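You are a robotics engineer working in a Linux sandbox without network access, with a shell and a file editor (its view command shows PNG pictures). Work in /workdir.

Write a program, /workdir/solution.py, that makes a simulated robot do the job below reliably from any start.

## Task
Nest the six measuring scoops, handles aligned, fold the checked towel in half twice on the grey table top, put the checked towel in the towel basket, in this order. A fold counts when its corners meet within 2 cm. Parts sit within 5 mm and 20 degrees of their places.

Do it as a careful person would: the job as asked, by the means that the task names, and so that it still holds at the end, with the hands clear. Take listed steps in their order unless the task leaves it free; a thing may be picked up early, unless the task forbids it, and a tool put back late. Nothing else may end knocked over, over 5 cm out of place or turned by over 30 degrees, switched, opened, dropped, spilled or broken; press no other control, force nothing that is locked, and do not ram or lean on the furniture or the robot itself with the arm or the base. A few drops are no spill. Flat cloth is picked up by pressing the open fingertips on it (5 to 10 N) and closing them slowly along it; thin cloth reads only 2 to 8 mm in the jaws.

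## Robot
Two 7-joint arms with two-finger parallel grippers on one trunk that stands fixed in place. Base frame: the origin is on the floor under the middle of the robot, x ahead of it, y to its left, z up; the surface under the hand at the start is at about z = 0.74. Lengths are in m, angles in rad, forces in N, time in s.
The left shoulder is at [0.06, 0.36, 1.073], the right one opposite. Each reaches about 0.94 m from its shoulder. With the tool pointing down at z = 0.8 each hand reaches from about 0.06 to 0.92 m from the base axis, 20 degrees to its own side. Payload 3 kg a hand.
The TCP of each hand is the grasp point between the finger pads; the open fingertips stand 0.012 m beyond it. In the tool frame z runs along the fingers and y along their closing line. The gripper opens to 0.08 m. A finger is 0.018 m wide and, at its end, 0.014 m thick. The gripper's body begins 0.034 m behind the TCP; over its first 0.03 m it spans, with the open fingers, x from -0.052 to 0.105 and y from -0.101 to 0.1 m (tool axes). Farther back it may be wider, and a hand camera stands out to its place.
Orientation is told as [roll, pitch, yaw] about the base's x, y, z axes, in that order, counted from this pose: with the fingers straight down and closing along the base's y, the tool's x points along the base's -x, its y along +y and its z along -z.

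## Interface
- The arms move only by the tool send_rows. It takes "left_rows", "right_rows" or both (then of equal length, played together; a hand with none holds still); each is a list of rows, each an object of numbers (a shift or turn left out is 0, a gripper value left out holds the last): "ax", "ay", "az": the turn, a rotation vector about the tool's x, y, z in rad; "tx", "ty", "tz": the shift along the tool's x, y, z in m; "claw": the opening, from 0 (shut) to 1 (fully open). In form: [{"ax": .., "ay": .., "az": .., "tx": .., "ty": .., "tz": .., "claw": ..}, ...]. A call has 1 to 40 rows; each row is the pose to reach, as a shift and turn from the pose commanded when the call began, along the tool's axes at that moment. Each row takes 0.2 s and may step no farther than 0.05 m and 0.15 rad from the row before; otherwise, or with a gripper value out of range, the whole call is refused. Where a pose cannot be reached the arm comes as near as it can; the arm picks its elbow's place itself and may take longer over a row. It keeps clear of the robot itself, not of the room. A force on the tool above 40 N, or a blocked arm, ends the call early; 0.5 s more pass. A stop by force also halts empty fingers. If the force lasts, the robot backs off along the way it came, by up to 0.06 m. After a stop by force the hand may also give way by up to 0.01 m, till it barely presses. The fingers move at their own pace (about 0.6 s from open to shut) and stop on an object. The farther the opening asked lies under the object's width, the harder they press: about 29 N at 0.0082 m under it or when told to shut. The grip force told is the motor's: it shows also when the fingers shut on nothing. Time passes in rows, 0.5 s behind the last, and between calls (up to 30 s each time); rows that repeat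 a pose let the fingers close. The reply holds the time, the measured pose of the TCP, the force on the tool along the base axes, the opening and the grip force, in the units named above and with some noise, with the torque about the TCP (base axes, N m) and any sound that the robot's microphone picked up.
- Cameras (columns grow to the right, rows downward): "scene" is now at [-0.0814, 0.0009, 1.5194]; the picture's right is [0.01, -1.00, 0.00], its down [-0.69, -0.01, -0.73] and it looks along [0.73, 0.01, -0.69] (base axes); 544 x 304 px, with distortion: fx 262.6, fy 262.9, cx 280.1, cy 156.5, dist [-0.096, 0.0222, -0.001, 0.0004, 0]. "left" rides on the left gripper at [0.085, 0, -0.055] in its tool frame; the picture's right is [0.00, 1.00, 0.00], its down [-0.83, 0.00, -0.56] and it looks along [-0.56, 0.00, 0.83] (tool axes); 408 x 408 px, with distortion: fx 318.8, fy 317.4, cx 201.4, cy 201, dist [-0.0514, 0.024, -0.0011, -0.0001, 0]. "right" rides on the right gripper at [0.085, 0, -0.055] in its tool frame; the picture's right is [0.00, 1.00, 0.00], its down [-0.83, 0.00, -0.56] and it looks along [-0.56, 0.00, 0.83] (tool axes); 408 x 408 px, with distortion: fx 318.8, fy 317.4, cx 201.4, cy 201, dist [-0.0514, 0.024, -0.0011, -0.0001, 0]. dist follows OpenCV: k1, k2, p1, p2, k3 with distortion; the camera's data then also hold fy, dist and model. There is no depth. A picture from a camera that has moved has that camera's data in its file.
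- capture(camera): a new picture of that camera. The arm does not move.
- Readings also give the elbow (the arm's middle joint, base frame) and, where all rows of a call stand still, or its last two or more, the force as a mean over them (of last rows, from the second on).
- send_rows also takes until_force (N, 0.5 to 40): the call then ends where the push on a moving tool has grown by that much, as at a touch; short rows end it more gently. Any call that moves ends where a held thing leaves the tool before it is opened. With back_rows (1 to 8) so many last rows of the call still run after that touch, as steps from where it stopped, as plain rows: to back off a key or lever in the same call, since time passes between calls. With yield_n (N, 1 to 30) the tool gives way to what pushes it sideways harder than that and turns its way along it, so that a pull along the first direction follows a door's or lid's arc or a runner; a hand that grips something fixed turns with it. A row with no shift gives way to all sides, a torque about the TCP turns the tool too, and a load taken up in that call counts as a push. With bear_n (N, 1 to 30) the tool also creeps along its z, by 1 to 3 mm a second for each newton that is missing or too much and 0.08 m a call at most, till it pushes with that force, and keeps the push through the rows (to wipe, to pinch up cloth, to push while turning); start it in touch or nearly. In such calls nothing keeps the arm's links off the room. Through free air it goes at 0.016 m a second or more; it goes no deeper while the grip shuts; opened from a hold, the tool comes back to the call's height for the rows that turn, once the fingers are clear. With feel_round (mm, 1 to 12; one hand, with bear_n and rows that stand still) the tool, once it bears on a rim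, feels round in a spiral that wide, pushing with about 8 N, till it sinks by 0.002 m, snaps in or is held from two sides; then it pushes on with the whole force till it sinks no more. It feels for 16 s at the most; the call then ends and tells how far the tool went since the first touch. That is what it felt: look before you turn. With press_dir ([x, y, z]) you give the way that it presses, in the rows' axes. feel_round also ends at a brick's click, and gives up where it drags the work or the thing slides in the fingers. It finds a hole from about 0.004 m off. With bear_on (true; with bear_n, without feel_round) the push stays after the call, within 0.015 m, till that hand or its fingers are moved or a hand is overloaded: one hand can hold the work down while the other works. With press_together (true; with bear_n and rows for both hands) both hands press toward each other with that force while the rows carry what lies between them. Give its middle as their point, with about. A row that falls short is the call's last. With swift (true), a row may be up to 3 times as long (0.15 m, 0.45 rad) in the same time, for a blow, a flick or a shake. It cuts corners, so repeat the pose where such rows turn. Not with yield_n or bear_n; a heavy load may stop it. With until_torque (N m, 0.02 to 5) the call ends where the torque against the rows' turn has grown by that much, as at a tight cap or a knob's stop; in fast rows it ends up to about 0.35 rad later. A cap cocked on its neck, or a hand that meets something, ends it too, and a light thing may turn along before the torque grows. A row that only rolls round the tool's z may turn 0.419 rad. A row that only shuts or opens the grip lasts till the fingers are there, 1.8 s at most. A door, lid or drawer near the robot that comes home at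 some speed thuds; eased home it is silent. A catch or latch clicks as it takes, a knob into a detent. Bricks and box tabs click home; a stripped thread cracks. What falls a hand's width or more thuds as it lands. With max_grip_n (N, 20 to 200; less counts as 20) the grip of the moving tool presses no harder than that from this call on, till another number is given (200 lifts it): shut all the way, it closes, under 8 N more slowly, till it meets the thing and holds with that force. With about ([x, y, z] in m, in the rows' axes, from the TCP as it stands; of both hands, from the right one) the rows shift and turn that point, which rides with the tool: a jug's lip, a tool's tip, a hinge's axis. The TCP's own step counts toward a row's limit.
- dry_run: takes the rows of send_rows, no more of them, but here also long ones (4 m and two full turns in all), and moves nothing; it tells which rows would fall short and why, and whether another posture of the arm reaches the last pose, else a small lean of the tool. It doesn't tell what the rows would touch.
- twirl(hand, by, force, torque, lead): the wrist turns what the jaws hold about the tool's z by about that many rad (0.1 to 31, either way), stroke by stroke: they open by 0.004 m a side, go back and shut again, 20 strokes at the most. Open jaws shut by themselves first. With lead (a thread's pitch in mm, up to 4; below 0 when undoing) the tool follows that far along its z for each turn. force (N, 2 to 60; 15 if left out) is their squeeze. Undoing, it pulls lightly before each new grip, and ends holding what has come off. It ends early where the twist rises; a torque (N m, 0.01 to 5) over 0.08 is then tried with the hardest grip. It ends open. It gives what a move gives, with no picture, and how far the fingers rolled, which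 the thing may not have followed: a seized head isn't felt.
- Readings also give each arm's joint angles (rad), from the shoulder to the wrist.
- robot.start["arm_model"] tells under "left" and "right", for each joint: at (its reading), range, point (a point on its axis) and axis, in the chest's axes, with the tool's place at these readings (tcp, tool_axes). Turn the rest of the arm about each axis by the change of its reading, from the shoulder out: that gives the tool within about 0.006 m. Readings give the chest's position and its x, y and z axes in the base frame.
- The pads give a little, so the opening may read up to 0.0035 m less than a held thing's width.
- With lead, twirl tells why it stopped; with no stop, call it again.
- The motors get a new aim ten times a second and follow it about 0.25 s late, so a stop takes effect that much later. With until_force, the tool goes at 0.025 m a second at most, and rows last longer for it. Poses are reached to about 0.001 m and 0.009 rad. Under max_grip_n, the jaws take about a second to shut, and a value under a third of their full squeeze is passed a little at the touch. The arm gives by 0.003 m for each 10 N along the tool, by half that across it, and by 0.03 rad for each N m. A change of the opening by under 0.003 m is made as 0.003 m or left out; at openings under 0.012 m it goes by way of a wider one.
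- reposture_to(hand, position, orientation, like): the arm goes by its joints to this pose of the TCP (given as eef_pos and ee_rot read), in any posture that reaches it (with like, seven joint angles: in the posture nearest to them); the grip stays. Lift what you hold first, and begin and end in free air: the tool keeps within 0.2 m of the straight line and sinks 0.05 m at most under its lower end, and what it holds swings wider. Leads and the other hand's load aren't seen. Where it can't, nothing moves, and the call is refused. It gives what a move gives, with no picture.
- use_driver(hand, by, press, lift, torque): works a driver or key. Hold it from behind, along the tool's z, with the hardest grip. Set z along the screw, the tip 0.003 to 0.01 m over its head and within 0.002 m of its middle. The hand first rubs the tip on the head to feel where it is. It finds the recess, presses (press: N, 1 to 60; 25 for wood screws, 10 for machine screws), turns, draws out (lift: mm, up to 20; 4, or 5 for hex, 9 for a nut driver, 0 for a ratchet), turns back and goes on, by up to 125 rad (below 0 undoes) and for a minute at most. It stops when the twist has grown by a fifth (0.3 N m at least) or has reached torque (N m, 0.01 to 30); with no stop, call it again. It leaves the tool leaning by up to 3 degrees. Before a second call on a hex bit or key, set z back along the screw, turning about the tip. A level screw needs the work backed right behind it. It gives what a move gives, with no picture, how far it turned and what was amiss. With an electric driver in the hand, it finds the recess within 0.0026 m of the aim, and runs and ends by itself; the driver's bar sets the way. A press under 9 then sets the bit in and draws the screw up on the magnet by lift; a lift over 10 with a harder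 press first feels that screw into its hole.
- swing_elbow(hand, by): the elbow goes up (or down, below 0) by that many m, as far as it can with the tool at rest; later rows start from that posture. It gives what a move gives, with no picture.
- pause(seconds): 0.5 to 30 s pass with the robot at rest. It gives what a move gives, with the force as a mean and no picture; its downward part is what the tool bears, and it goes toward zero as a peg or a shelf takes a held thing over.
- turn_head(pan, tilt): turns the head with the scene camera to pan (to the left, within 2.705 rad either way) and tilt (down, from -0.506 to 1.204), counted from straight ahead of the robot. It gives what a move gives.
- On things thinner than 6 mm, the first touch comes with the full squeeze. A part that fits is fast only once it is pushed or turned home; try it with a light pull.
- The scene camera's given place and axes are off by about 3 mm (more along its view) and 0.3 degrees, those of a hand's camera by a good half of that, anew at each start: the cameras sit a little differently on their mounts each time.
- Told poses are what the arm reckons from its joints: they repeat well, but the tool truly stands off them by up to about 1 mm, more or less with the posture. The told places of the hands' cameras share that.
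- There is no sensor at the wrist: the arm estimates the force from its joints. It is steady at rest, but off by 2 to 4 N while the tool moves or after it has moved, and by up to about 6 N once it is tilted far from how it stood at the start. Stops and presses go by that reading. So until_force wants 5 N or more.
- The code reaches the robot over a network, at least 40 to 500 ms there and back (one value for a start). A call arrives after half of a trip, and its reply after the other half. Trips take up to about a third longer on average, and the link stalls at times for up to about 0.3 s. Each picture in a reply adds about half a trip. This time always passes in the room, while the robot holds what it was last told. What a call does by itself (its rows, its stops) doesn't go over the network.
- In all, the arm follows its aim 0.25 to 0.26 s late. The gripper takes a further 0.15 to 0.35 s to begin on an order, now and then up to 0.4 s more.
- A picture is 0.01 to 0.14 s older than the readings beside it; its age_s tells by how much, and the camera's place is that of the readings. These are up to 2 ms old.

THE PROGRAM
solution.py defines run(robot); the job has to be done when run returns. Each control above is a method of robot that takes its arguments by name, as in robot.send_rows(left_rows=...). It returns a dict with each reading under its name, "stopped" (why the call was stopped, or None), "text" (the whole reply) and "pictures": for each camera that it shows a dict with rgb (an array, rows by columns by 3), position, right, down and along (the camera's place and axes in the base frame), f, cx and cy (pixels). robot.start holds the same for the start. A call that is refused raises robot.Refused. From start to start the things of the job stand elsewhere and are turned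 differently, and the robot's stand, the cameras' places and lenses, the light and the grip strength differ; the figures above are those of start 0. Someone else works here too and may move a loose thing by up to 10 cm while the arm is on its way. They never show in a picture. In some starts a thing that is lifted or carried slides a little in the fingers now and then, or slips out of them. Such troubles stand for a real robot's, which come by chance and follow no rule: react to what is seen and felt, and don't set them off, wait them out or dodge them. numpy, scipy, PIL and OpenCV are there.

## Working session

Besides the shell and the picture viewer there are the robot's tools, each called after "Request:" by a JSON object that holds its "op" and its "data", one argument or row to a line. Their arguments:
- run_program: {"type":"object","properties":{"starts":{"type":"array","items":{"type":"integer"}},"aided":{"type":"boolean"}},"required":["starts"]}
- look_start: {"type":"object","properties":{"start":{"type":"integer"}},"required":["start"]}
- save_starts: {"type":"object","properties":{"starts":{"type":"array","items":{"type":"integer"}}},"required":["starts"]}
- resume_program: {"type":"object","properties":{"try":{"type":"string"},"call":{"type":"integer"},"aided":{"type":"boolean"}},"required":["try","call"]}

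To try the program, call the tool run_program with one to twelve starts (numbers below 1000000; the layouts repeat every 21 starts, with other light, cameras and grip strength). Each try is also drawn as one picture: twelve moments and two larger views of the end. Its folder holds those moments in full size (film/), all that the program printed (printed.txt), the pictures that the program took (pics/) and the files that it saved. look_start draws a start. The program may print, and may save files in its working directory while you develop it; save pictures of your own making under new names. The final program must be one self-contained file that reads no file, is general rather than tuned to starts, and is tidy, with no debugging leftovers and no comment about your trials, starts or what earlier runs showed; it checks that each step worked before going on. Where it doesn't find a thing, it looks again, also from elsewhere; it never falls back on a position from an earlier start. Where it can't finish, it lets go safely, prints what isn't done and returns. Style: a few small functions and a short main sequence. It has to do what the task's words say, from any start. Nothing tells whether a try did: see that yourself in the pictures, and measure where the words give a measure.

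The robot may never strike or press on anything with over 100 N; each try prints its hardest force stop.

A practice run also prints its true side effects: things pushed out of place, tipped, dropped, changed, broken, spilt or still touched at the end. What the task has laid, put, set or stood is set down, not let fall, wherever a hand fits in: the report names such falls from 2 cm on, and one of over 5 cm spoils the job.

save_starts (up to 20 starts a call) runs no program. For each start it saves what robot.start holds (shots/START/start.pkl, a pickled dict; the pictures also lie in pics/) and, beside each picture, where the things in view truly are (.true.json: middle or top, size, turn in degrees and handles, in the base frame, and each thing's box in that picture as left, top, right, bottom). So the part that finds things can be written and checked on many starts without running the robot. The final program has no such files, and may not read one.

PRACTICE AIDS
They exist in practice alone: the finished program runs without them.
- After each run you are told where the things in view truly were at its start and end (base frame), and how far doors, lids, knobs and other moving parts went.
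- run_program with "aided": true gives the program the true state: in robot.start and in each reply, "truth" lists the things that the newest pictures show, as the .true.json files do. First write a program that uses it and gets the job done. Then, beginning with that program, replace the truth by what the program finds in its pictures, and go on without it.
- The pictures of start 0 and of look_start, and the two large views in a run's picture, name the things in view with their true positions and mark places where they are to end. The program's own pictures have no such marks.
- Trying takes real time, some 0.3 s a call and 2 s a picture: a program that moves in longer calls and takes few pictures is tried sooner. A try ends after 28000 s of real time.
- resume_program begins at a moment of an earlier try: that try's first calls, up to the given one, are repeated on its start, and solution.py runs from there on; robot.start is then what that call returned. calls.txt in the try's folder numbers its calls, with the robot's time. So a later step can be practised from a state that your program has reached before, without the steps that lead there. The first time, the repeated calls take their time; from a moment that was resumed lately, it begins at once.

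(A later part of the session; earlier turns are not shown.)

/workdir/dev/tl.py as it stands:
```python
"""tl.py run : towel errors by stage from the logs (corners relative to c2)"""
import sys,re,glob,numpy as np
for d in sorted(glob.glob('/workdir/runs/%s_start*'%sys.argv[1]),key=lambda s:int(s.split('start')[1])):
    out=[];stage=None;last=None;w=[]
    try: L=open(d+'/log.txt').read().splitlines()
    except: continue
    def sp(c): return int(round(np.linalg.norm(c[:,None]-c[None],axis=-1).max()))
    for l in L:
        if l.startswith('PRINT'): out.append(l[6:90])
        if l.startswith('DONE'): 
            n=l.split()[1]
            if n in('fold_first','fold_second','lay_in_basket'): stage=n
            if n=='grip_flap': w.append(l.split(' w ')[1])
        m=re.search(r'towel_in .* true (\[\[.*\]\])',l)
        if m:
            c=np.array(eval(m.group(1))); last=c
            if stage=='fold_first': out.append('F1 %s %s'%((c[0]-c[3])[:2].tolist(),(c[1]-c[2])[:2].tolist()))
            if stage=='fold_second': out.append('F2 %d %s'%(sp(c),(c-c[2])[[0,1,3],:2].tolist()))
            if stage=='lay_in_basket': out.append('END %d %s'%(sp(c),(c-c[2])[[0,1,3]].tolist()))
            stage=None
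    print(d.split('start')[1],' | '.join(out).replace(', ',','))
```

```bash
cd /workdir && python3 dev/tl.py 050; diff -r src /tmp/src_047; ls; ls dev
```

```text
23 F1 [2,4] [-4,9] | F2 6 [[0,-2],[-2,3],[-4,1]] | END 6 [[-3,0,-3],[1,-5,-2],[0,0,-5]]
24 F1 [4,5] [-6,7] | F2 7 [[2,-2],[-2,3],[-2,3]] | END 11 [[-7,3,-3],[2,-4,-2],[-5,2,-5]]
25 F1 [6,2] [-6,7] | F2 16 [[-10,3],[-1,5],[-10,12]] | END 11 [[5,-1,-2],[1,-5,-1],[8,-7,-4]]
29 F1 [-6,9] [-3,16] | F2 16 [[-4,12],[-10,3],[-14,6]] | END 12 [[-1,-8,-3],[9,-1,-1],[10,-4,-4]]
32 F1 [-4,10] [0,15] | F2 13 [[3,8],[-7,1],[-9,2]] | END 15 [[-8,-7,-4],[6,-1,-2],[4,-4,-5]]
37 F1 [-4,6] [-8,9] | F2 12 [[-1,10],[-4,6],[-10,6]] | END 8 [[-2,-7,-3],[4,-5,-1],[5,-3,-4]]
40 F1 [-4,4] [-11,6] | F2 8 [[-2,2],[-4,6],[-7,0]] | END 9 [[-3,-2,-3],[2,-6,-1],[0,3,-3]]
41 F1 [-4,9] [-1,15] | F2 14 [[-3,6],[-8,1],[-14,2]] | END 11 [[-2,-6,-3],[7,0,-1],[8,-2,-4]]
47 F1 [4,6] [-2,9] | F2 8 [[0,-2],[-4,2],[-6,2]] | END 9 [[-5,2,-4],[3,-2,-2],[3,0,-5]]
49 F1 [-4,10] [2,15] | F2 15 [[-3,4],[-11,-2],[-15,0]] | END 14 [[-5,-3,-3],[8,2,-1],[6,2,-4]]
52 F1 [-2,4] [-12,6] | F2 9 [[-2,1],[-2,7],[-8,0]] | END 10 [[1,-3,-4],[2,-9,-2],[4,0,-5]]
78 F1 [4,6] [-3,10] | F2 10 [[0,-4],[-7,-1],[-9,-2]] | END 12 [[-5,5,-3],[6,0,-1],[3,6,-5]]
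diff -r src/a_rig.py /tmp/src_047/a_rig.py
47c47
< FIRST_FOLD = Fold(-0.074, 0.058, 0.193, (0.0375, 0.033), 0.004)
---
> FIRST_FOLD = Fold(-0.074, 0.058, 0.193, 0.034, 0.004)
diff -r src/c_act.py /tmp/src_047/c_act.py
307c307
<     rig.stay(presses, [opening] * 11, bear_n=7)
---
>     rig.stay(presses, [opening] * 6, bear_n=7)
__pycache__
dev
pics
runs
shots
solution.py
src
start0
build.py
c1.py
cam.py
e1.py
e10.py
e11.py
e12.py
e13.py
e14.py
e15.py
e16.py
e17.py
e18.py
e19.py
e2.py
e20.py
e21.py
e22.py
e23.py
e24.py
e25.py
e26.py
e27.py
e28.py
e29.py
e3.py
e30.py
e31.py
e32.py
e4.py
e5.py
e6.py
e7.py
e8.py
e9.py
el.py
ev.py
g1.py
g2.py
g3.py
ik.py
k1.py
left_a.png
lib0.py
lib1.py
lib2.py
lib3.py
list.py
logs.sh
m.png
m2.png
mk.sh
mock.py
mont.py
om.py
pk.py
pk2.py
pm.py
right_a.png
scenes_a.png
scenes_b.png
show.sh
t1.py
t2.py
t3.py
tl.py
unused.py
wrap.py
x1.py
x10.py
x11.py
x2.py
x3.py
x4.py
x5.py
x6.py
x7.py
x8.py
x9.py
xc.py
```

```bash
cd /workdir && cat src/a_rig.py
```

```text
"""Nest the six measuring scoops, fold the checked towel twice and lay it in its basket.

Places are told in the table's frame: the origin lies on the top's front edge, x runs into the
table, y to the left and z up. A pose is [x, y, z, yaw, ahead, left]: the TCP, its turn about the
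upright, and how far the fingers lean toward +x and +y. The four corners of a rectangle are listed
near left, near right, far right, far left.
"""
from collections import namedtuple
from contextlib import suppress
from itertools import product

import cv2
import numpy as np
from scipy import ndimage, optimize
from scipy.spatial.transform import Rotation

HANDS = ("left", "right")
SIDE = {"left": 1, "right": -1}
TABLE_Z = 0.74
LEFT_SHOULDER = np.array([0.06, 0.36])
FULL_OPENING = 0.08
FINGERTIP = 0.012
CAMERA = np.array([0.085, 0.0, -0.055])
FINGERS_DOWN = np.diag([-1.0, 1.0, -1.0])
PIXEL = 0.001

Scoop = namedtuple("Scoop", "name hues chroma radius handle_end")
SCOOPS = [
    Scoop("teal", (150, 195), 0.08, 0.044, 0.089),
    Scoop("orange", (9, 33), 0.12, 0.039, 0.087),
    Scoop("yellow", (36, 65), 0.12, 0.0335, 0.0845),
    Scoop("purple", (250, 310), 0.045, 0.0285, 0.0825),
    Scoop("red", (-20, 9), 0.10, 0.023, 0.080),
    Scoop("blue", (200, 240), 0.055, 0.018, 0.078),
]
HANDLE_WIDTH = 0.0175
CUP_HEIGHT = 0.05
CUP_POINTS = 90
TAPER = 0.05
RIM_Z = 0.0535
NEST_STEP = 0.0037
PINCH_OPENING = 0.02
RELEASE_GAP = 0.016

TOWEL_SIDES = {1: (0.156, 0.423), 2: (0.16, 0.211)}
Fold = namedtuple("Fold", "draw_x draw_z far_x fall skew")
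FIRST_FOLD = Fold(-0.074, 0.058, 0.193, (0.0375, 0.033), 0.004)
SECOND_FOLD = Fold(-0.148, 0.11, 0.206, 0.03, -0.002)
FOLD_ARC = ((1.45, 0.85), (1.05, 0.93), (0.55, 0.74))
LAY_LEAN = -0.35
LAY_Z = 0.032
BASKET_RIM_Z = 0.04


class Trouble(Exception):
    """A step did not go as planned."""


def expect(condition, otherwise):
    if not condition:
        raise Trouble(otherwise)


# ---------------------------------------------------------------- geometry

def heading(angle):
    return np.array([np.cos(angle), np.sin(angle)])


def azimuth(vector):
    return np.arctan2(vector[1], vector[0])


def wrapped(angle, middle=0.0):
    return (angle - middle + np.pi) % (2 * np.pi) + middle - np.pi


def turned(points, angle):
    return np.asarray(points) @ np.array([heading(angle), heading(angle + np.pi / 2)])


def distance(a, b):
    return np.linalg.norm(np.subtract(a, b), axis=-1)


def pose(xy, z, yaw, ahead=0.0, left=0.0):
    return np.array([*xy, z, yaw, ahead, left])


def shifted(tool, x=0.0, y=0.0, z=0.0):
    return tool + [x, y, z, 0, 0, 0]


def tool_axes(tool):
    rotation = Rotation.from_rotvec([tool[5], -tool[4], 0]) * Rotation.from_euler("z", tool[3])
    return rotation.as_matrix() @ FINGERS_DOWN


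def placing(point, tool):
    """The pose that brings this point of the tool, instead of the TCP, to the given place."""
    return shifted(tool, *(-tool_axes(tool) @ point))


def overhead(xy, height, yaw, lean):
    """The pose that holds the hand's camera over a place, leaning it toward straight down."""
    return placing(CAMERA, pose(xy, height, yaw, *(-lean * heading(yaw))))


# ---------------------------------------------------------------- the robot

class Rig:
    """The robot, moved and read in the table's frame."""

    def __init__(self, robot):
        self.robot, self.state = robot, robot.start
        self.origin = np.array([0.0, 0.0, TABLE_Z])
        self.grey = {}
        self.camera_error = {hand: np.zeros(3) for hand in HANDS}

    def pose(self, hand):
        place = self.state[hand + "_eef_pos"] - self.origin
        turn = Rotation.from_euler("xyz", self.state[hand + "_ee_rot"]).as_matrix()
        ahead, left = -turn[:2, 2] / np.sinc(np.arccos(min(turn[2, 2], 1.0)) / np.pi)
        yaw = azimuth(Rotation.from_rotvec([-left, ahead, 0]).apply(turn[:, 0]))
        return np.array([*place, wrapped(yaw, -SIDE[hand]), ahead, left])

    def width(self, hand):
        return self.state[hand + "_grip_width"]

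    def within_reach(self, xy):
        """The nearest place that the left hand reaches with ease."""
        shoulder = LEFT_SHOULDER - self.origin[:2]
        return shoulder + (xy - shoulder) * min(1.0, 0.74 / distance(xy, shoulder))

    def command(self, control, **arguments):
        try:
            self.state = getattr(self.robot, control)(**arguments)
        except self.robot.Refused as refusal:
            raise Trouble(refusal) from None

    def row(self, hand, tool, opening):
        now = self.pose(hand)
        back = tool_axes(now).T
        turn = Rotation.from_matrix(back @ tool_axes(tool)).as_rotvec()
        row = dict(zip(("tx", "ty", "tz", "ax", "ay", "az"), [*back @ (tool - now)[:3], *turn]))
        if opening is not None:
            row["claw"] = opening / FULL_OPENING
        return {key: float(value) for key, value in row.items()}

    def play(self, paths, openings, **options):
        """Play poses row by row. Tells whether an until_force call ended at a touch."""
        for first in range(0, len(openings), 40):
            part = slice(first, first + 40)
            rows = {hand + "_rows": [self.row(hand, *row) for row in zip(path[part], openings[part])]
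                    for hand, path in paths.items()}
            self.command("send_rows", **rows, **options)
            if self.state["stopped"]:
                expect("until_force" in options, self.state["stopped"])
                return True
            free = slice(2 if "bear_n" in options else 3)
            for hand, path in paths.items():
                expect(distance(self.pose(hand)[free], path[part][-1][free]) < 0.01,
                       f"the {hand} hand cannot reach its place")
        return False

    def move(self, goals, step=0.04, opening=None, **options):
        """Move the hands together, in straight lines through their lists of poses."""
        stops = np.array([[self.pose(hand), *poses] for hand, poses in goals.items()])
        legs = []
        for start, end in zip(stops.swapaxes(0, 1), stops.swapaxes(0, 1)[1:]):
            rows = max(distance(start[:, :3], end[:, :3]).max() / step,
                       distance(start[:, 3:], end[:, 3:]).max() / 0.13)
            legs.extend(np.linspace(start, end, int(rows) + 2)[1:])
        paths = dict(zip(goals, np.swapaxes(legs, 0, 1)))
        return self.play(paths, [opening] * len(legs), **options)

    def stay(self, hands, openings, **options):
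        self.play({hand: [self.pose(hand)] * len(openings) for hand in hands}, openings, **options)

    def rise(self, hands, by, **options):
        self.move({hand: [shifted(self.pose(hand), z=by)] for hand in hands}, 0.02, **options)

    def raise_elbow(self, hand):
        """Bring the elbow up over the arm, so that it does not swing out toward a wall."""
        self.command("swing_elbow", hand=hand, by=0.3)

    def look(self, hand):
        view = View(self.robot.capture(camera=hand)["pictures"][hand], self.origin)
        view.place -= tool_axes(self.pose(hand)) @ self.camera_error[hand]
        if hand not in self.grey:
            self.grey[hand] = view.table_grey()
        view.rgb /= self.grey[hand]
        return view
```

```bash
cd /workdir && cat src/b_see.py
```

```text
# ---------------------------------------------------------------- seeing

def greenness(rgb):
    return np.log(rgb) @ np.float32([-0.5, 1, -0.5])


def warmth(rgb):
    return np.log(rgb) @ np.float32([1, 0, -1])


def likeness(rgb, scoops):
    """From 0 to 1: how strongly each pixel shows the colour of one of these scoops."""
    chroma = rgb @ np.exp(2j * np.pi / 3 * np.arange(3)) / rgb.sum(axis=-1)
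    total = np.zeros(chroma.shape)
    for scoop in scoops:
        low, high = np.radians(scoop.hues)
        inside = wrapped(np.angle(chroma), low + np.pi) < high
        total += inside * np.clip(np.abs(chroma) / scoop.chroma - 0.5, 0, 1)
    return ndimage.grey_closing(total, 4)


def morph(mask, operation, size):
    kernel = cv2.getStructuringElement(cv2.MORPH_ELLIPSE, (int(size / PIXEL) | 1,) * 2)
    return cv2.morphologyEx(mask.astype(np.uint8), operation, kernel) > 0


def largest(mask):
    labels, count = ndimage.label(mask)
    return labels == np.bincount(labels[mask], minlength=2)[1:].argmax() + 1 if count else mask


def grid(middle, reach, z):
    """The points of a level patch, PIXEL apart."""
    axes = [np.arange(m - r, m + r, PIXEL) for m, r in zip(middle, np.broadcast_to(reach, 2))]
    return np.stack(np.broadcast_arrays(axes[0][:, None], axes[1], z), axis=-1)


class View:
    """A picture with its camera's place in the table's frame."""

    def __init__(self, picture, origin):
        self.picture = picture
        self.place = picture["position"] - origin
        self.axes = np.array([picture[key] for key in ("right", "down", "along")])
        self.rgb = cv2.GaussianBlur(np.float32(picture["rgb"]), (0, 0), 0.8) + 4

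    def pixels(self, points):
        """The columns and the rows at which the picture shows these points."""
        picture = self.picture
        x, y, z = np.moveaxis((points - self.place) @ self.axes.T, -1, 0)
        x, y = (np.clip(v / np.maximum(z, 1e-3), -1, 1) for v in (x, y))
        k1, k2, p1, p2, k3 = picture["dist"]
        r2 = x * x + y * y
        scale = 1 + r2 * (k1 + r2 * (k2 + r2 * k3))
        u = picture["cx"] + picture["f"] * (x * scale + 2 * p1 * x * y + p2 * (r2 + 2 * x * x))
        v = picture["cy"] + picture["fy"] * (y * scale + p1 * (r2 + 2 * y * y) + 2 * p2 * x * y)
        return u, v

    def sample(self, image, points, outside=0.0):
        return ndimage.map_coordinates(image, self.pixels(points)[::-1], order=1, cval=outside)

    def table_grey(self):
        """The colour of the grey top, which is the commonest colour in the upper picture."""
        rgb = cv2.blur(self.rgb, (5, 5))[:len(self.rgb) * 2 // 3].reshape(-1, 3)
        green = greenness(rgb)
        counts, bounds = np.histogram(green, np.arange(-0.3, 0.3, 0.003))
        commonest = bounds[ndimage.gaussian_filter1d(counts, 1.5).argmax()] + 0.0015
        rgb = rgb[np.abs(green - commonest) < 0.008]
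        return np.median(rgb / rgb[:, 1:2], axis=0)


def front_edge(view):
    """The x of the longest sharp step in colour across the picture, leaving green things out."""
    points = grid(view.place[:2] - [0.1, 0], (0.12, 0.3), 0.0)[:, ::3]
    steps = 0
    for image in (np.log(view.rgb[..., 1]), 2 * warmth(view.rgb)):
        image = ndimage.median_filter(view.sample(image, points), (13, 3))
        steps = np.hypot(steps, ndimage.gaussian_filter(image, (2, 1), order=(1, 0)))
    green = morph(view.sample(greenness(view.rgb), points) > 0.07, cv2.MORPH_DILATE, 0.005)
    scores = np.where(green, 0, steps / (steps + 0.03)).mean(axis=1)
    return points[scores.argmax(), 0, 0] if scores.max() > 0.3 else None


def cloth_points(view, points):
    """Those of the points that the towel covers: its green stripes with the gaps filled."""
    green, warm, light = (view.sample(image, points)
                          for image in (greenness(view.rgb), warmth(view.rgb), view.rgb[..., 1]))
    green = np.where((warm > -0.35) & (warm < 0.42), green, 0)
    checks = morph(green > 0.2, cv2.MORPH_OPEN, 0.005)
    green *= np.minimum(1, light / (0.65 * ndimage.maximum_filter(light, 65) + 1))
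    stripes = morph(ndimage.uniform_filter(green, 3) > 0.058, cv2.MORPH_OPEN, 0.005)
    stripes = ndimage.binary_propagation(checks, mask=stripes & morph(checks, cv2.MORPH_DILATE, 0.062))
    return points[largest(morph(stripes, cv2.MORPH_CLOSE, 0.045))][:, :2]


def corner(cloth, outward):
    """The cloth's corner that lies outermost along both of the two outward axes."""
    spread = cloth @ np.transpose(outward)
    tip = np.median(spread[np.argsort(spread.sum(axis=1))[-60:]], axis=0)
    close = spread[distance(spread, tip) < 0.025]
    return np.percentile(close, 99, axis=0) @ np.asarray(outward)


def corners_of(cloth, ahead):
    """The cloth's four corners, as seen along that one of its axes which is nearest to ahead."""
    angle = np.radians(cv2.minAreaRect(np.float32(cloth))[2])
    angle += np.round((ahead - angle) / (np.pi / 2)) * np.pi / 2
    return np.array([corner(cloth, turned(np.diag(signs), angle))
                     for signs in ((-1, 1), (-1, -1), (1, -1), (1, 1))])


def scoop_guess(view, pile, z=RIM_Z):
    """The rough [x, y, z, heading of the handle] of a scoop with those nested in it, or None."""
    scoop, colour = pile[0], likeness(view.rgb, pile)
    points = grid((0.24, 0.28), (0.26, 0.41), z)
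    patch = morph(view.sample(colour, points) > 0.7, cv2.MORPH_CLOSE, 0.007)
    depth = ndimage.distance_transform_edt(ndimage.binary_fill_holes(patch))
    if not 0.6 < depth.max() * PIXEL / scoop.radius < 1.5:
        return None
    cup = points[depth >= depth.max() - 1].mean(axis=0)
    guesses = [np.array([*cup, angle]) for angle in np.arange(-np.pi, np.pi, 0.05)]
    along = np.linspace(scoop.radius + 0.012, scoop.handle_end - 0.006, 12)
    rays = np.stack(np.broadcast_arrays(along[:, None], [-0.017, -0.005, 0.005, 0.017], 0), axis=-1)
    return max(guesses, key=lambda at: (view.sample(colour, on_scoop(rays, at)) @ [-1, 2, 2, -1]).sum())


def on_scoop(points, at):
    return np.concatenate([turned(points[..., :2], at[3]), points[..., 2:]], axis=-1) + at[:3]


def silhouette(view, scoop, at, wall):
    """Points of a scoop's outline in this view, in its own axes, and the way outward from each."""
    radial = heading(np.linspace(0.6, 2 * np.pi - 0.6, CUP_POINTS)).T
    along = np.linspace(scoop.radius + 0.004, scoop.handle_end - 0.002, 20)
    top = np.vstack([scoop.radius * radial,
                     *([(x, side * HANDLE_WIDTH / 2) for x in along] for side in (1, -1)),
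                     [(scoop.handle_end, y) for y in np.linspace(-0.006, 0.006, 8)]])
    outward = np.vstack([radial, [(0, 1)] * 20, [(0, -1)] * 20, [(1, 0)] * 8])
    eye = turned(view.place[:2] - at[:2], -at[3])
    facing = np.sum((eye - top) * outward, axis=1) > TAPER * (view.place[2] - at[2])
    drop = (facing * np.repeat([wall, 0.003], [CUP_POINTS, 48]))[:, None]
    return np.hstack([top - TAPER * drop * outward, -drop]), np.hstack([outward, 0 * drop])


def scoop_fit(view, pile, guess, held=(), wall=CUP_HEIGHT):
    """Fit a scoop's outline. Gives [x, y, z, heading] and how well its visible part matches."""
    used = CUP_POINTS if len(pile) > 1 else None
    outline, outward = (part[:used] for part in silhouette(view, pile[0], guess, wall))
    colour = likeness(view.rgb, pile)
    colour[ndimage.binary_dilation(likeness(view.rgb, held) > 0.5, iterations=3)] = np.nan

    def contrast(at, band):
        offsets = np.multiply.outer(np.linspace(-band, band, 8), outward)
        profile = view.sample(colour, on_scoop(outline + offsets, at), np.nan)
        return profile[:4].mean(axis=0) - profile[4:].mean(axis=0)

    def misfit(at, band):
        return 1.5 * (at[3] - guess[3]) ** 2 - np.nansum(contrast(at, band)) / len(outline)

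    at = guess
    for band in (0.008, 0.003, 0.0012):
        simplex = at + np.vstack([np.zeros(4), np.diag([1, 1, 2, 15]) * band / 2])
        at = optimize.minimize(misfit, at, (band,), "Nelder-Mead",
                               options={"initial_simplex": simplex, "xatol": 1e-4, "fatol": 1e-3}).x
    cup = contrast(at, 0.003)[:CUP_POINTS]
    return at, np.nansum(cup) / max(np.isfinite(cup).sum(), 0.35 * CUP_POINTS)


def fallen_pose(views, scoop, near):
    """The cup's middle and the axes of a scoop that may lie any way up: those that best cover its colour."""
    top, sides = CUP_HEIGHT / 2, (-HANDLE_WIDTH / 2, HANDLE_WIDTH / 2)
    cup = [(*(scoop.radius + TAPER * (z - top)) * heading(angle), z)
           for angle in np.arange(20) * np.pi / 10 for z in (-top, top)]
    handle = list(product((scoop.radius, scoop.handle_end), sides, (top - 0.003, top)))
    gains = [np.float32(likeness(view.rgb, [scoop]) + likeness(view.rgb, SCOOPS) - 1)[::2, ::2].copy()
             for view in views]

    def axes(at):
        return Rotation.from_euler("ZYZ", at[3:]).as_matrix()

    def misfit(at):
        points, total = np.vstack([cup, handle]) @ axes(at).T + at[:3], 0.0
        for view, gain in zip(views, gains):
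            cover = np.zeros_like(gain)
            for part in np.split(np.int32(np.column_stack(view.pixels(points)) * 8), [len(cup)]):
                cv2.fillConvexPoly(cover, cv2.convexHull(part), 1, shift=4)
            total -= np.vdot(cover, gain)
        return total

    places = [*zip(near[:2] - 0.06, near[:2] + 0.06), (0.015, 0.11)]
    sectors = product(((-0.3, 2.4), (1.8, 4.5), (3.9, 6.6)), ((0, 1), (1, 2), (2, np.pi)), [(-4, 4)])
    fits = [optimize.differential_evolution(misfit, [*places, *sector], maxiter=100, tol=0.003, polish=False)
            for sector in sectors]
    at = min(fits, key=lambda fit: fit.fun).x
    return at[:3], axes(at)


def handle_heading(view, scoop, at):
    """The way that a scoop's handle sticks out of the nest."""
    ways = heading(np.arange(-np.pi, np.pi, 0.01)).T
    ring = at[:3] + 0.058 * np.c_[ways, np.zeros(len(ways))]
    return azimuth((view.sample(likeness(view.rgb, [scoop]), ring) > 0.8) @ ways)


def towel_in(view):
    return cloth_points(view, grid((0.22, view.place[1]), (0.29, 0.32), 0.002))


def basket_in(view):
    points = grid((0.26, view.place[1]), (0.25, 0.32), BASKET_RIM_Z)
    tan = view.sample(warmth(view.rgb), points) > 0.45
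    return points[largest(morph(tan, cv2.MORPH_OPEN, 0.005))][:, :2]
```

```bash
cd /workdir && cat src/c_act.py
```

```text
# ---------------------------------------------------------------- looking round

def park_left(rig, y):
    here, parked = rig.pose("left"), pose((0.1, y), 0.24, 0.5)
    if distance(here, parked) > 0.03:
        rig.raise_elbow("left")
        rig.move({"left": [shifted(here, z=max(0.0, 0.18 - here[2])), parked]})


def survey(rig, x, y):
    """A picture straight down from high over a place, by the right hand."""
    here = rig.pose("right")
    clear = shifted(here, z=max(0.0, 0.15 - here[2]))
    rig.move({"right": [clear, overhead((x, y), 0.5, np.pi, 0.59)]}, opening=FULL_OPENING)
    return rig.look("right")


def find_table(rig):
    """Put the frame's origin on the table's front edge."""
    rig.move({"left": [pose((0.5, 0.3), 0.3, 0.0)]})
    for x, y in ((0.62, -0.1), (0.55, -0.2), (0.7, -0.3)):
        edge = front_edge(survey(rig, x, y))
        if edge is not None:
            rig.origin[0] = edge
            return
    raise Trouble("the table's edge is not in sight")


def find_flat(rig, outline_in, y, ahead=0.0):
    """The corners of the towel or of the basket, looked for from over y and then from beside it."""
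    for y in (y, y - 0.2, y + 0.2):
        for _ in range(3):
            y = np.clip(y, -0.65, 0.15)
            outline = outline_in(survey(rig, 0.11, y))
            if len(outline) * PIXEL ** 2 < 0.012:
                break
            if np.abs(outline[:, 1] - y).max() < 0.275:
                return corners_of(outline, ahead)
            y = outline[:, 1].mean()
    raise Trouble("it is not in sight")


# ---------------------------------------------------------------- the scoops

def sightings(rig, pile, seen):
    """Rough places of a scoop: where it was last seen, then where one lookout after another shows it."""
    scoop = pile[0]
    for lookout in (None, (0.3, 0.15), (0.3, 0.45), (0.15, 0.0)):
        if lookout:
            rig.move({"left": [pose((0.07, lookout[0]), 0.32, 0.0, left=lookout[1])]})
            view = rig.look("left")
            seen.update({other: scoop_guess(view, [other]) for other in SCOOPS if seen[other] is None})
            seen[scoop] = scoop_guess(view, pile)
        for _ in range(3):
            if seen[scoop] is not None:
                yield seen[scoop]
    raise Trouble(f"the {scoop.name} scoop is nowhere to be seen")


def find_pile(rig, pile, seen, hover, held=()):
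    """Measure a scoop, with those nested in it, from the pose that hover gives for its place."""
    for at in sightings(rig, pile, seen):
        rig.move({"left": [hover(at)]}, 0.03)
        rig.raise_elbow("left")
        view = rig.look("left")
        guess = at if held else scoop_guess(view, pile, at[2])
        found, match = (None, 0) if guess is None else scoop_fit(view, pile, guess, held)
        seen[pile[0]] = found if match > 0.5 else None
        if match > 0.5:
            found[2] = found[2] if found[2] > RIM_Z + 0.02 else RIM_Z
            if distance(found[:2], at[:2]) < 0.015:
                return found, view


def find_nest(rig, count, seen, yaw):
    return find_pile(rig, SCOOPS[:count], seen, lambda at: pose(at[:2], 0.15, yaw))


def calibrate(rig, seen):
    """Measure the largest scoop from opposite sides: half the gap is the error of the camera's place."""
    first, second = (find_nest(rig, 1, seen, yaw)[0] for yaw in (-np.pi / 2, np.pi / 2))
    error = (second - first)[:3] / 2
    if np.linalg.norm(error) < 0.007:
        rig.camera_error["left"] = error @ tool_axes(rig.pose("left"))


def in_nest(level, nest, aligned):
    return np.array([*nest[:2], RIM_Z + level * NEST_STEP, aligned])


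def pinch(scoop, at, grip, above=0.0):
    """The pose that has a scoop's wall between the fingers. grip: its turn from the handle, and a side."""
    yaw = wrapped(at[3] + grip[0])
    outward = grip[1] * heading(yaw + np.pi / 2)
    wall = at[:2] + (scoop.radius - 0.0025) * outward
    return placing([0, 0, FINGERTIP], pose(wall, at[2] - 0.015 + above, yaw, *(-TAPER * outward)))


def room_at(point, seen):
    """How far a point lies from the nearest cup or handle."""
    gaps = []
    for scoop, at in seen.items():
        if at is not None:
            x, y = turned(point - at[:2], -at[3])
            gaps += [np.hypot(x, y) - scoop.radius,
                     np.hypot(x - np.clip(x, 0, scoop.handle_end), y) - HANDLE_WIDTH / 2]
    return min(gaps)


def best_grip(rig, scoop, at, aligned, seen):
    """The grip that is within reach, leaves the outer finger room and turns the wrist least."""
    def cost(grip):
        before, after = wrapped(np.array([at[3], aligned]) + grip[0])
        finger = at[:2] + (scoop.radius + 0.0145) * grip[1] * heading(before + np.pi / 2)
        return ((before + 0.2) ** 4 + (after - 0.2) ** 4 + 100 * (max(abs(before), abs(after)) > 1.95)
                + finger[0] + 600 * distance(finger, rig.within_reach(finger)) - 3000 * room_at(finger, seen))

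    return min(((turn, side) for turn in np.arange(16) * np.pi / 8 for side in (1, -1)), key=cost)


def holds_wall(rig):
    return 0.002 < rig.width("left") < 0.008


def lower(rig, tool, height):
    """Go over a pose at that height and feel down to it. Tells whether nothing was in the way."""
    here = rig.pose("left")
    rig.move({"left": [shifted(place, z=height - place[2]) for place in (here, tool)]}, 0.02)
    rig.move({"left": [tool]}, 0.005, until_force=6)
    return rig.pose("left")[2] < tool[2] + 0.008


def insert(rig, level, grip, aligned, seen):
    """Turn the held scoop, carry it over the nest, line it up by sight and lower it."""
    scoop = SCOOPS[level]

    def over(place):
        return pinch(scoop, in_nest(level, place, aligned), grip, 0.06)

    turn = over(rig.within_reach(seen[scoop][:2]))
    rig.move({"left": [shifted(rig.pose("left"), z=turn[2] - rig.pose("left")[2]), turn]}, 0.02)
    nest, view = find_pile(rig, SCOOPS[:level], seen, over, [scoop])
    goal = in_nest(level, nest, aligned)
    expected = goal + (shifted(rig.pose("left"), z=0.06) - over(nest))[:4]
    held, match = scoop_fit(view, [scoop], expected)
    expect(match > 0.45 and holds_wall(rig), "it has slipped")
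    aim = goal + np.clip((expected - held) * [1, 1, 0, 1], -0.09, 0.09)
    release = pinch(scoop, aim, grip, RELEASE_GAP)
    nudges = 0.003 * np.array([(0, 0), (1, 0), (0, 1), (-1, 0), (0, -1)])
    expect(any(lower(rig, shifted(release, *nudge), turn[2]) for nudge in nudges), "it does not go in")


def add_scoop(rig, level, aligned, seen):
    """Pinch a scoop by its wall and put it into the nest; if it will not go in, put it back."""
    scoop = SCOOPS[level]

    def hover(at):
        return pinch(scoop, at, best_grip(rig, scoop, at, aligned, seen), 0.085)

    at, _ = find_pile(rig, [scoop], seen, hover)
    grip = best_grip(rig, scoop, at, aligned, seen)
    try:
        rig.move({"left": [hover(at), pinch(scoop, at, grip, 0.028)]})
        expect(lower(rig, pinch(scoop, at, grip), rig.pose("left")[2]), "the fingers met something")
        rig.stay(["left"], [0.0], max_grip_n=30)
        expect(holds_wall(rig), "it is not in the jaws")
        insert(rig, level, grip, aligned, seen)
    except Trouble:
        if holds_wall(rig):
            lower(rig, pinch(scoop, at, grip), 0.135)
        raise
    finally:
        rig.stay(["left"], [0.014], max_grip_n=200)
        rig.rise(["left"], 0.04)
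        rig.stay(["left"], [PINCH_OPENING])


def turn_handle(rig, at, aligned):
    """Push the handle of a nested scoop round with the side of the fingers."""
    stray = wrapped(at[3] - aligned)
    angles = aligned + np.sign(stray) * np.linspace(abs(stray) + 0.5, 0.275, 12)
    arc = [pose(at[:2] + 0.069 * heading(angle), at[2] + FINGERTIP - 0.005, wrapped(2 * aligned + np.pi) / 2)
           for angle in angles]
    rig.stay(["left"], [0.0])
    if lower(rig, arc[0], 0.11):
        rig.move({"left": [*arc[1:], arc[-2]]}, 0.005)
    rig.rise(["left"], 0.04)
    rig.stay(["left"], [PINCH_OPENING])


def stand_up(rig, scoop, middle, axis, place):
    """Take a tipped scoop across its cup and set it down at a free place, leaning the hand to right it."""
    middle = middle + 0.003 * axis
    opening, clear = min(2 * scoop.radius + 0.012, FULL_OPENING), max(middle[2] + 0.05, 0.125)
    yaw, goal = azimuth(-axis), pose(place, 0.02, -2.5, *(-min(np.arccos(axis[2]), 1.2) * heading(-2.5)))
    if not -2.5 < yaw < 2.1:  # beyond the wrist's range: only turn it, for the next round to right it
        yaw, goal = azimuth(axis), pose(place, 0.015, np.pi - 2.2)
    rig.stay(["left"], [opening])
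    try:
        lower(rig, pose(middle[:2], middle[2] + 0.005, yaw), clear)
        rig.stay(["left"], [0.0])
        expect(rig.width("left") > scoop.radius, "it is not in the jaws")
        lower(rig, goal, clear)
    finally:
        rig.stay(["left"], [opening] * 3)
        back = placing([0, 0, 0.06], rig.pose("left"))
        rig.move({"left": [back, shifted(back, z=0.07)]}, 0.015)
        rig.stay(["left"], [PINCH_OPENING])


def recover(rig, scoop, seen):
    """Find a lost scoop and measure it from three sides, standing it up until it is upright."""
    place = np.array([0.16, seen[SCOOPS[0]][1] - 0.22])
    for _ in range(5):
        near, views = next(sightings(rig, [scoop], seen)), []
        for yaw in (-1.5, 0.0, 1.5):
            rig.move({"left": [pose(rig.within_reach(near[:2]), 0.19, yaw)]})
            views.append(rig.look("left"))
        rig.raise_elbow("left")
        middle, axes = fallen_pose(views, scoop, near)
        if axes[2, 2] > 0.97:
            seen[scoop] = np.array([*(middle + axes[:, 2] * CUP_HEIGHT / 2), azimuth(axes[:, 0])])
            return
        stand_up(rig, scoop, middle, axes[:, 2], place)
        seen[scoop] = np.array([*place, RIM_Z, 0.0])
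    raise Trouble("it will not stand")


def nest_scoop(rig, level, aligned, seen):
    """Do what the scoop still needs. seen holds each scoop's last measured place, or None."""
    scoop = SCOOPS[level]
    if seen[scoop] is None:
        recover(rig, scoop, seen)
    if distance(seen[scoop][:3], in_nest(level, seen[SCOOPS[0]], aligned)[:3]) < 0.015:
        turn_handle(rig, seen[scoop], aligned)
    else:
        add_scoop(rig, level, aligned, seen)


def is_nested(rig, level, aligned, seen):
    """Whether the scoop is seen sunk into the nest, its handle over the others."""
    scoop, last = SCOOPS[level], seen[SCOOPS[0]]
    try:
        nest, view = find_nest(rig, level + 1, seen, np.clip(rig.pose("left")[3], -2, 2))
    except Trouble:  # the scoop may be perched on the nest and hide its outline
        expect(last is not None, "the nest is nowhere to be seen")
        seen.update({SCOOPS[0]: last, scoop: None})
        return False
    goal = in_nest(level, nest, handle_heading(view, scoop, in_nest(level, nest, aligned)))
    at, match = scoop_fit(view, [scoop], goal, wall=NEST_STEP)
    inside = match > 0.55 and np.all(np.abs(at - goal)[:3] < [0.01, 0.01, 0.015])
    seen[scoop] = in_nest(level, nest, at[3]) if inside else None
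    return inside and abs(wrapped(at[3] - aligned)) < 0.14


def nest_scoops(rig):
    seen = dict.fromkeys(SCOOPS)
    rig.move({"right": [pose((0.0, -0.3), 0.3, np.pi)]})
    rig.stay(["left"], [PINCH_OPENING])
    calibrate(rig, seen)
    aligned = find_nest(rig, 1, seen, 0.0)[0][3]
    for level in range(1, len(SCOOPS)):
        persist(rig, f"nest the {SCOOPS[level].name} scoop", nest_scoop, is_nested, level, aligned, seen)


# ---------------------------------------------------------------- the towel

class Towel:
    """Where the towel's corners lie, and the y of the lane beside the basket in which it is folded."""

    def __init__(self, rig):
        park_left(rig, 0.3)
        self.rig, self.corners = rig, find_flat(rig, towel_in, -0.05)
        middle = self.corners[:, 1].mean()
        basket = find_flat(rig, basket_in, middle - 0.38)
        self.lane = np.clip(basket[:, 1].max() + 0.267, middle - 0.035, middle + 0.035)

    def find(self):
        park_left(self.rig, self.lane + 0.38)
        self.corners = find_flat(self.rig, towel_in, self.corners[:, 1].mean(), own_heading(self.corners))
        return self.corners

    def has_size(self, folds):
        """Whether it had, when last seen, the size that so many folds leave."""
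        sides = np.sort(distance(self.corners, np.roll(self.corners, 1, axis=0)))
        return np.all(np.abs(sides - np.repeat(TOWEL_SIDES[folds], 2)) < 0.025)


def own_heading(corners):
    return azimuth(corners[2] + corners[3] - corners[0] - corners[1])


def slide(rig, corners, goal):
    """Press on the towel and slide it to goal: a wide one with both hands, a long one by its front."""
    turn = wrapped(own_heading(goal) - own_heading(corners))
    opening, yaw = FULL_OPENING, np.pi - max(turn, 0.0)
    if distance(corners[0], corners[1]) > 0.3:
        opening, yaw = 0.04, own_heading(corners)
        presses = {"left": ([0.69, 0.07, 0.02, 0.22], yaw + 1.3),
                   "right": ([0.07, 0.69, 0.22, 0.02], yaw - 1.3)}
    elif distance(corners[1], corners[2]) > 0.3 and abs(turn) < 0.2:
        presses = {"right": ([0.41, 0.41, 0.09, 0.09], yaw)}
    else:
        presses = {"right": ([0.25] * 4, yaw)}
    starts = {hand: pose(share @ corners, 0.023, yaw) for hand, (share, yaw) in presses.items()}
    rig.move({hand: [shifted(start, z=0.1), start] for hand, start in starts.items()}, opening=opening)
    rig.stay(presses, [opening] * 11, bear_n=7)
    rig.move({hand: [pose(share @ goal, rig.pose(hand)[2], yaw + turn)]
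              for hand, (share, yaw) in presses.items()}, 0.008, bear_n=7)
    rig.rise(presses, 0.06)


def bring_to_edge(rig, towel, aim, target, slack):
    """Slide the towel until aim tells of a point at target and a turn of 0. slack: in x and in turn."""
    for _ in range(6):
        anchor, turn = aim(towel.corners)
        if np.all(np.abs([*(anchor - target), turn]) < [slack[0], 0.02, slack[1]]):
            return towel.corners
        start = towel.corners
        towel.corners = turned(start - anchor, -turn) + target + [0.04 * (abs(turn) > 0.5), 0]
        slide(rig, start, towel.corners)
        towel.find()
    raise Trouble("it will not lie at the table's edge")


def see_corner(rig, hand, near, outward, beyond=-np.inf):
    """A corner of the towel from close by, leaving out what lies before x = beyond."""
    points = grid(near - 0.01 * np.array(outward), 0.065, 0.002)
    cloth = cloth_points(rig.look(hand), points[points[:, 0, 0] > beyond])
    found = corner(cloth, np.diag(outward)) if len(cloth) > 300 else None
    return found if found is not None and distance(found, near) < 0.05 else None


def holds_cloth(rig, hand):
    return 0.0009 < rig.width(hand) < 0.012


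def check_cloth(rig, hands):
    for hand in hands:
        expect(holds_cloth(rig, hand), f"it is not in the {hand} hand")


def grip_flap(rig, flaps):
    """Take what sticks out over the table's edge by its faces: one finger rises under it."""
    def finger_at(flap, x, z, opening=FULL_OPENING):
        return placing([0, np.sign(flap[3]) * opening / 2, FINGERTIP], pose((x, flap[1]), z, *flap[3:]))

    def paths(flap):
        low = max(0.007 - FULL_OPENING * np.sin(flap[4]), -0.03)
        under, edge = max(flap[0] + 0.005, -0.012), -0.004 - 0.008 * abs(np.cos(flap[3]))
        behind = flap[0] - 0.011
        arc = ((0.1, 0.22), (0.23, 0.43), (0.39, 0.62), (0.57, 0.78), (0.78, 0.91), (1.0, 1.0))
        return ([finger_at(flap, behind, 0.03)],
                [finger_at(flap, behind, low), finger_at(flap, under, low)],
                [finger_at(flap, under + a * (edge - under), low + b * (0.004 - low)) for a, b in arc],
                [finger_at(flap, edge, 0.004, max(opening + 0.005, 0.012)) for opening in closing])

    closing = [*np.arange(0.075, 0.014, -0.005), 0.0, 0.0, 0.0, 0.0]
    approach, dive, rise, shut = (dict(zip(flaps, stage)) for stage in zip(*map(paths, flaps.values())))
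    rig.move(approach, opening=FULL_OPENING)
    rig.move(dive, 0.015)
    rig.play(rise, [FULL_OPENING] * 6)
    rig.play(shut, closing)
    check_cloth(rig, flaps)
    rig.rise(flaps, 0.025)


def take_near_edge(rig, corners, flaps, watched):
    """Look at the near corners and grip the flaps. Gives how far they lay to the left."""
    rig.move({hand: [pose((0.008, flap[1]), 0.13, flap[3], 0.0, flap[5])] for hand, flap in flaps.items()},
             opening=FULL_OPENING)
    found = [see_corner(rig, hand, corners[k], (-1, SIDE[hand])) for hand, k in watched.items()]
    expect(all(place is not None for place in found), "it has been moved")
    off = np.mean(found - corners[list(watched.values())], axis=0)
    expect(np.linalg.norm(off) < 0.015, "it has been moved")
    grip_flap(rig, {hand: shifted(flap, y=off[1]) for hand, flap in flaps.items()})
    return off[1]


def fingertips(flaps, x, aside, z, lean=0.0):
    """The poses that hold the flaps taut, with the fingertips at x (one for both, or each its own)."""
    return {hand: placing([0, 0, FINGERTIP], pose((own_x, flap[1] + aside + SIDE[hand] * 0.0015),
                                                  z, flap[3], lean, flap[5]))
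            for (hand, flap), own_x in zip(flaps.items(), np.broadcast_to(x, 2))}


def carry(rig, flaps, step, *stops):
    rig.move({hand: [fingertips(flaps, *stop)[hand] for stop in stops] for hand in flaps}, step)
    check_cloth(rig, flaps)


def withdraw(rig, hands):
    rig.rise(hands, 0.05)
    rig.move({hand: [shifted(rig.pose(hand), -0.06 * (rig.pose(hand)[0] > 0.1), SIDE[hand] * 0.03, 0.09)]
              for hand in hands})


def fold_over(rig, towel, flaps, watched, fold):
    """Lay the near edge on the far one. watched names the near corner that a hand's camera follows."""
    corners = towel.corners
    off = take_near_edge(rig, corners, flaps, watched)
    far = {hand: np.array([fold.far_x, corners[3 - k, 1] + off]) for hand, k in watched.items()}

    def landing():
        xs, ys = np.transpose(list(far.values()))
        return xs - fold.fall, ys.mean() - corners[list(watched.values()), 1].mean() + fold.skew

    x, aside = landing()
    radius = distance(corners[1], corners[2]) / 2 - 0.032
    carry(rig, flaps, 0.02, (fold.draw_x, off, fold.draw_z))
    carry(rig, flaps, 0.015, *((x - back * radius, aside, up * radius) for back, up in FOLD_ARC),
          (x - 0.05, aside, 0.47 * radius))
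    for hand, place in far.items():
        found = see_corner(rig, hand, place, (1, SIDE[hand]), x.min() - 0.03)
        far[hand] = place if found is None else found
    x, aside = landing()
    carry(rig, flaps, 0.008, (x - 0.045, aside, 0.45 * radius),
          (x - 0.018, aside, LAY_Z + 0.11 * radius, LAY_LEAN), (x, aside, LAY_Z, LAY_LEAN))
    openings = np.arange(0.012, 0.05, 0.006)
    rig.play({hand: [fingertips(flaps, x + opening / 2, aside, LAY_Z, LAY_LEAN)[hand] for opening in openings]
              for hand in flaps}, openings)
    towel.corners = np.roll(corners, -1, axis=0)
    withdraw(rig, flaps)


def fold_first(rig, towel):
    def aim(corners):
        return corners[:2].mean(axis=0), azimuth(corners[0] - corners[1]) - np.pi / 2

    expect(distance(*towel.corners[1:3]) > 0.25 < distance(*towel.corners[:2]), "it does not lie open")
    corners = bring_to_edge(rig, towel, aim, (-0.013, towel.lane), (0.003, 0.012))
    flaps = {"left": pose(corners[0] - [0, 0.015], 0, 1.5, 0.36),
             "right": pose(corners[1] + [0, 0.015], 0, -1.5, 0.36)}
    fold_over(rig, towel, flaps, {"left": 0, "right": 1}, FIRST_FOLD)


def fold_second(rig, towel):
    def aim(corners):
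        return corners[:2].mean(axis=0), azimuth(corners[2] - corners[1])

    expect(distance(*towel.corners[1:3]) > 0.35, "it no longer lies as a strip")
    middle = np.clip(0.0, towel.lane - 0.08, towel.lane + 0.06)
    corners = bring_to_edge(rig, towel, aim, (-0.016, middle), (0.004, 0.05))
    flaps = {"left": pose((corners[0, 0], corners[1, 1] + 0.141), 0, -np.pi / 2, 0.36, -0.15),
             "right": pose(corners[1] + [0, 0.014], 0, np.pi / 2, 0.36, 0.15)}
    fold_over(rig, towel, flaps, {"right": 1}, SECOND_FOLD)


def is_folded_once(rig, towel):
    towel.find()
    return towel.has_size(1)


def is_folded_twice(rig, towel):
    towel.find()
    return towel.has_size(2)


def lay_in_basket(rig, towel):
    """Lift the folded towel by its four corners and lay it along the basket's diagonal."""
    slant = -0.4

    def aim(corners):
        return corners[1], wrapped(azimuth(corners[3] - corners[1]) - slant)

    expect(towel.has_size(2) and towel.corners[:, 1].mean() > towel.lane - 0.2, "it has left the top")
    corners = bring_to_edge(rig, towel, aim, (-0.032, towel.lane + 0.06), (0.006, 0.1))
    basket = find_flat(rig, basket_in, towel.lane - 0.39)
    rig.move({"right": [pose((0.008, corners[1, 1]), 0.2, np.pi / 2 + slant)]})
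    grip_flap(rig, {"right": pose(corners[1] - [0, 0.013], 0, np.pi / 2 + slant, *(0.9 * heading(slant)))})
    length = distance(corners[1], corners[3]) - 0.028
    rig.move({"right": [pose(corners[1] + 0.06 * heading(slant), length + 0.07, np.pi / 2 + slant)]}, 0.02)
    check_cloth(rig, ["right"])
    angle = own_heading(basket) - 0.645
    end, along = basket.mean(axis=0) - 0.085 * heading(angle), heading(angle)

    def at(back, z, lean=0.2 * along):
        return pose(end + back * along, z, np.pi / 2 + angle, *lean)

    rig.move({"right": [at(length - 0.02, length + 0.07, (0.2, 0))]}, 0.02)
    rig.stay(["right"], [None] * 4)
    check_cloth(rig, ["right"])
    rig.move({"right": [at(length - 0.02, length, (0.2, 0)), at(0.42 * length + 0.02, 0.62 * length),
                        at(0.02, 0.074), at(0.0, 0.03)]}, 0.015)
    rig.move({"right": [at(-0.015, 0.03)]}, 0.003, opening=0.044)
    towel.corners = basket
    rig.move({"right": [at(-0.015, 0.08)]}, 0.008)


def is_in_basket(rig, towel):
    basket = np.float32(find_flat(rig, basket_in, towel.lane - 0.39))
    return all(cv2.pointPolygonTest(basket, place.tolist(), False) > 0 for place in towel.find())


# ---------------------------------------------------------------- the job

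def let_go(rig):
    """Lower what the shut hands still hold onto the top, open them and lift them clear."""
    shut = {hand: rig.pose(hand) for hand in HANDS if rig.width(hand) < 0.012}
    if not shut:
        return
    try:
        if any(holds_cloth(rig, hand) and tool[2] > 0.04 for hand, tool in shut.items()):
            rig.move({hand: [pose((max(x, 0.08), y), height, yaw, 0.0, left) for height in (z, 0.065)]
                      for hand, (x, y, z, yaw, _, left) in shut.items()}, 0.02)
    finally:
        rig.stay(shut, [0.05])
    withdraw(rig, shut)


def persist(rig, task, attempt, has_worked, *arguments):
    """Attempt a task until it is seen to have worked."""
    for _ in range(4):
        try:
            attempt(rig, *arguments)
        except Trouble as trouble:
            print(f"Trying to {task}: {trouble}.")
            let_go(rig)
        if has_worked(rig, *arguments):
            return
    raise Trouble(f"could not {task}")


def run(robot):
    rig = Rig(robot)
    to_do = ["nest the scoops", "fold the towel twice", "put the towel in its basket"]
    try:
        find_table(rig)
        nest_scoops(rig)
        to_do.pop(0)
        towel = Towel(rig)
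        persist(rig, "fold the towel once", fold_first, is_folded_once, towel)
        persist(rig, "fold the towel again", fold_second, is_folded_twice, towel)
        to_do.pop(0)
        persist(rig, "lay the towel in its basket", lay_in_basket, is_in_basket, towel)
    except Trouble as trouble:
        print(f"Not done: {', '.join(to_do)} ({trouble}).")
        with suppress(Trouble):
            let_go(rig)
```

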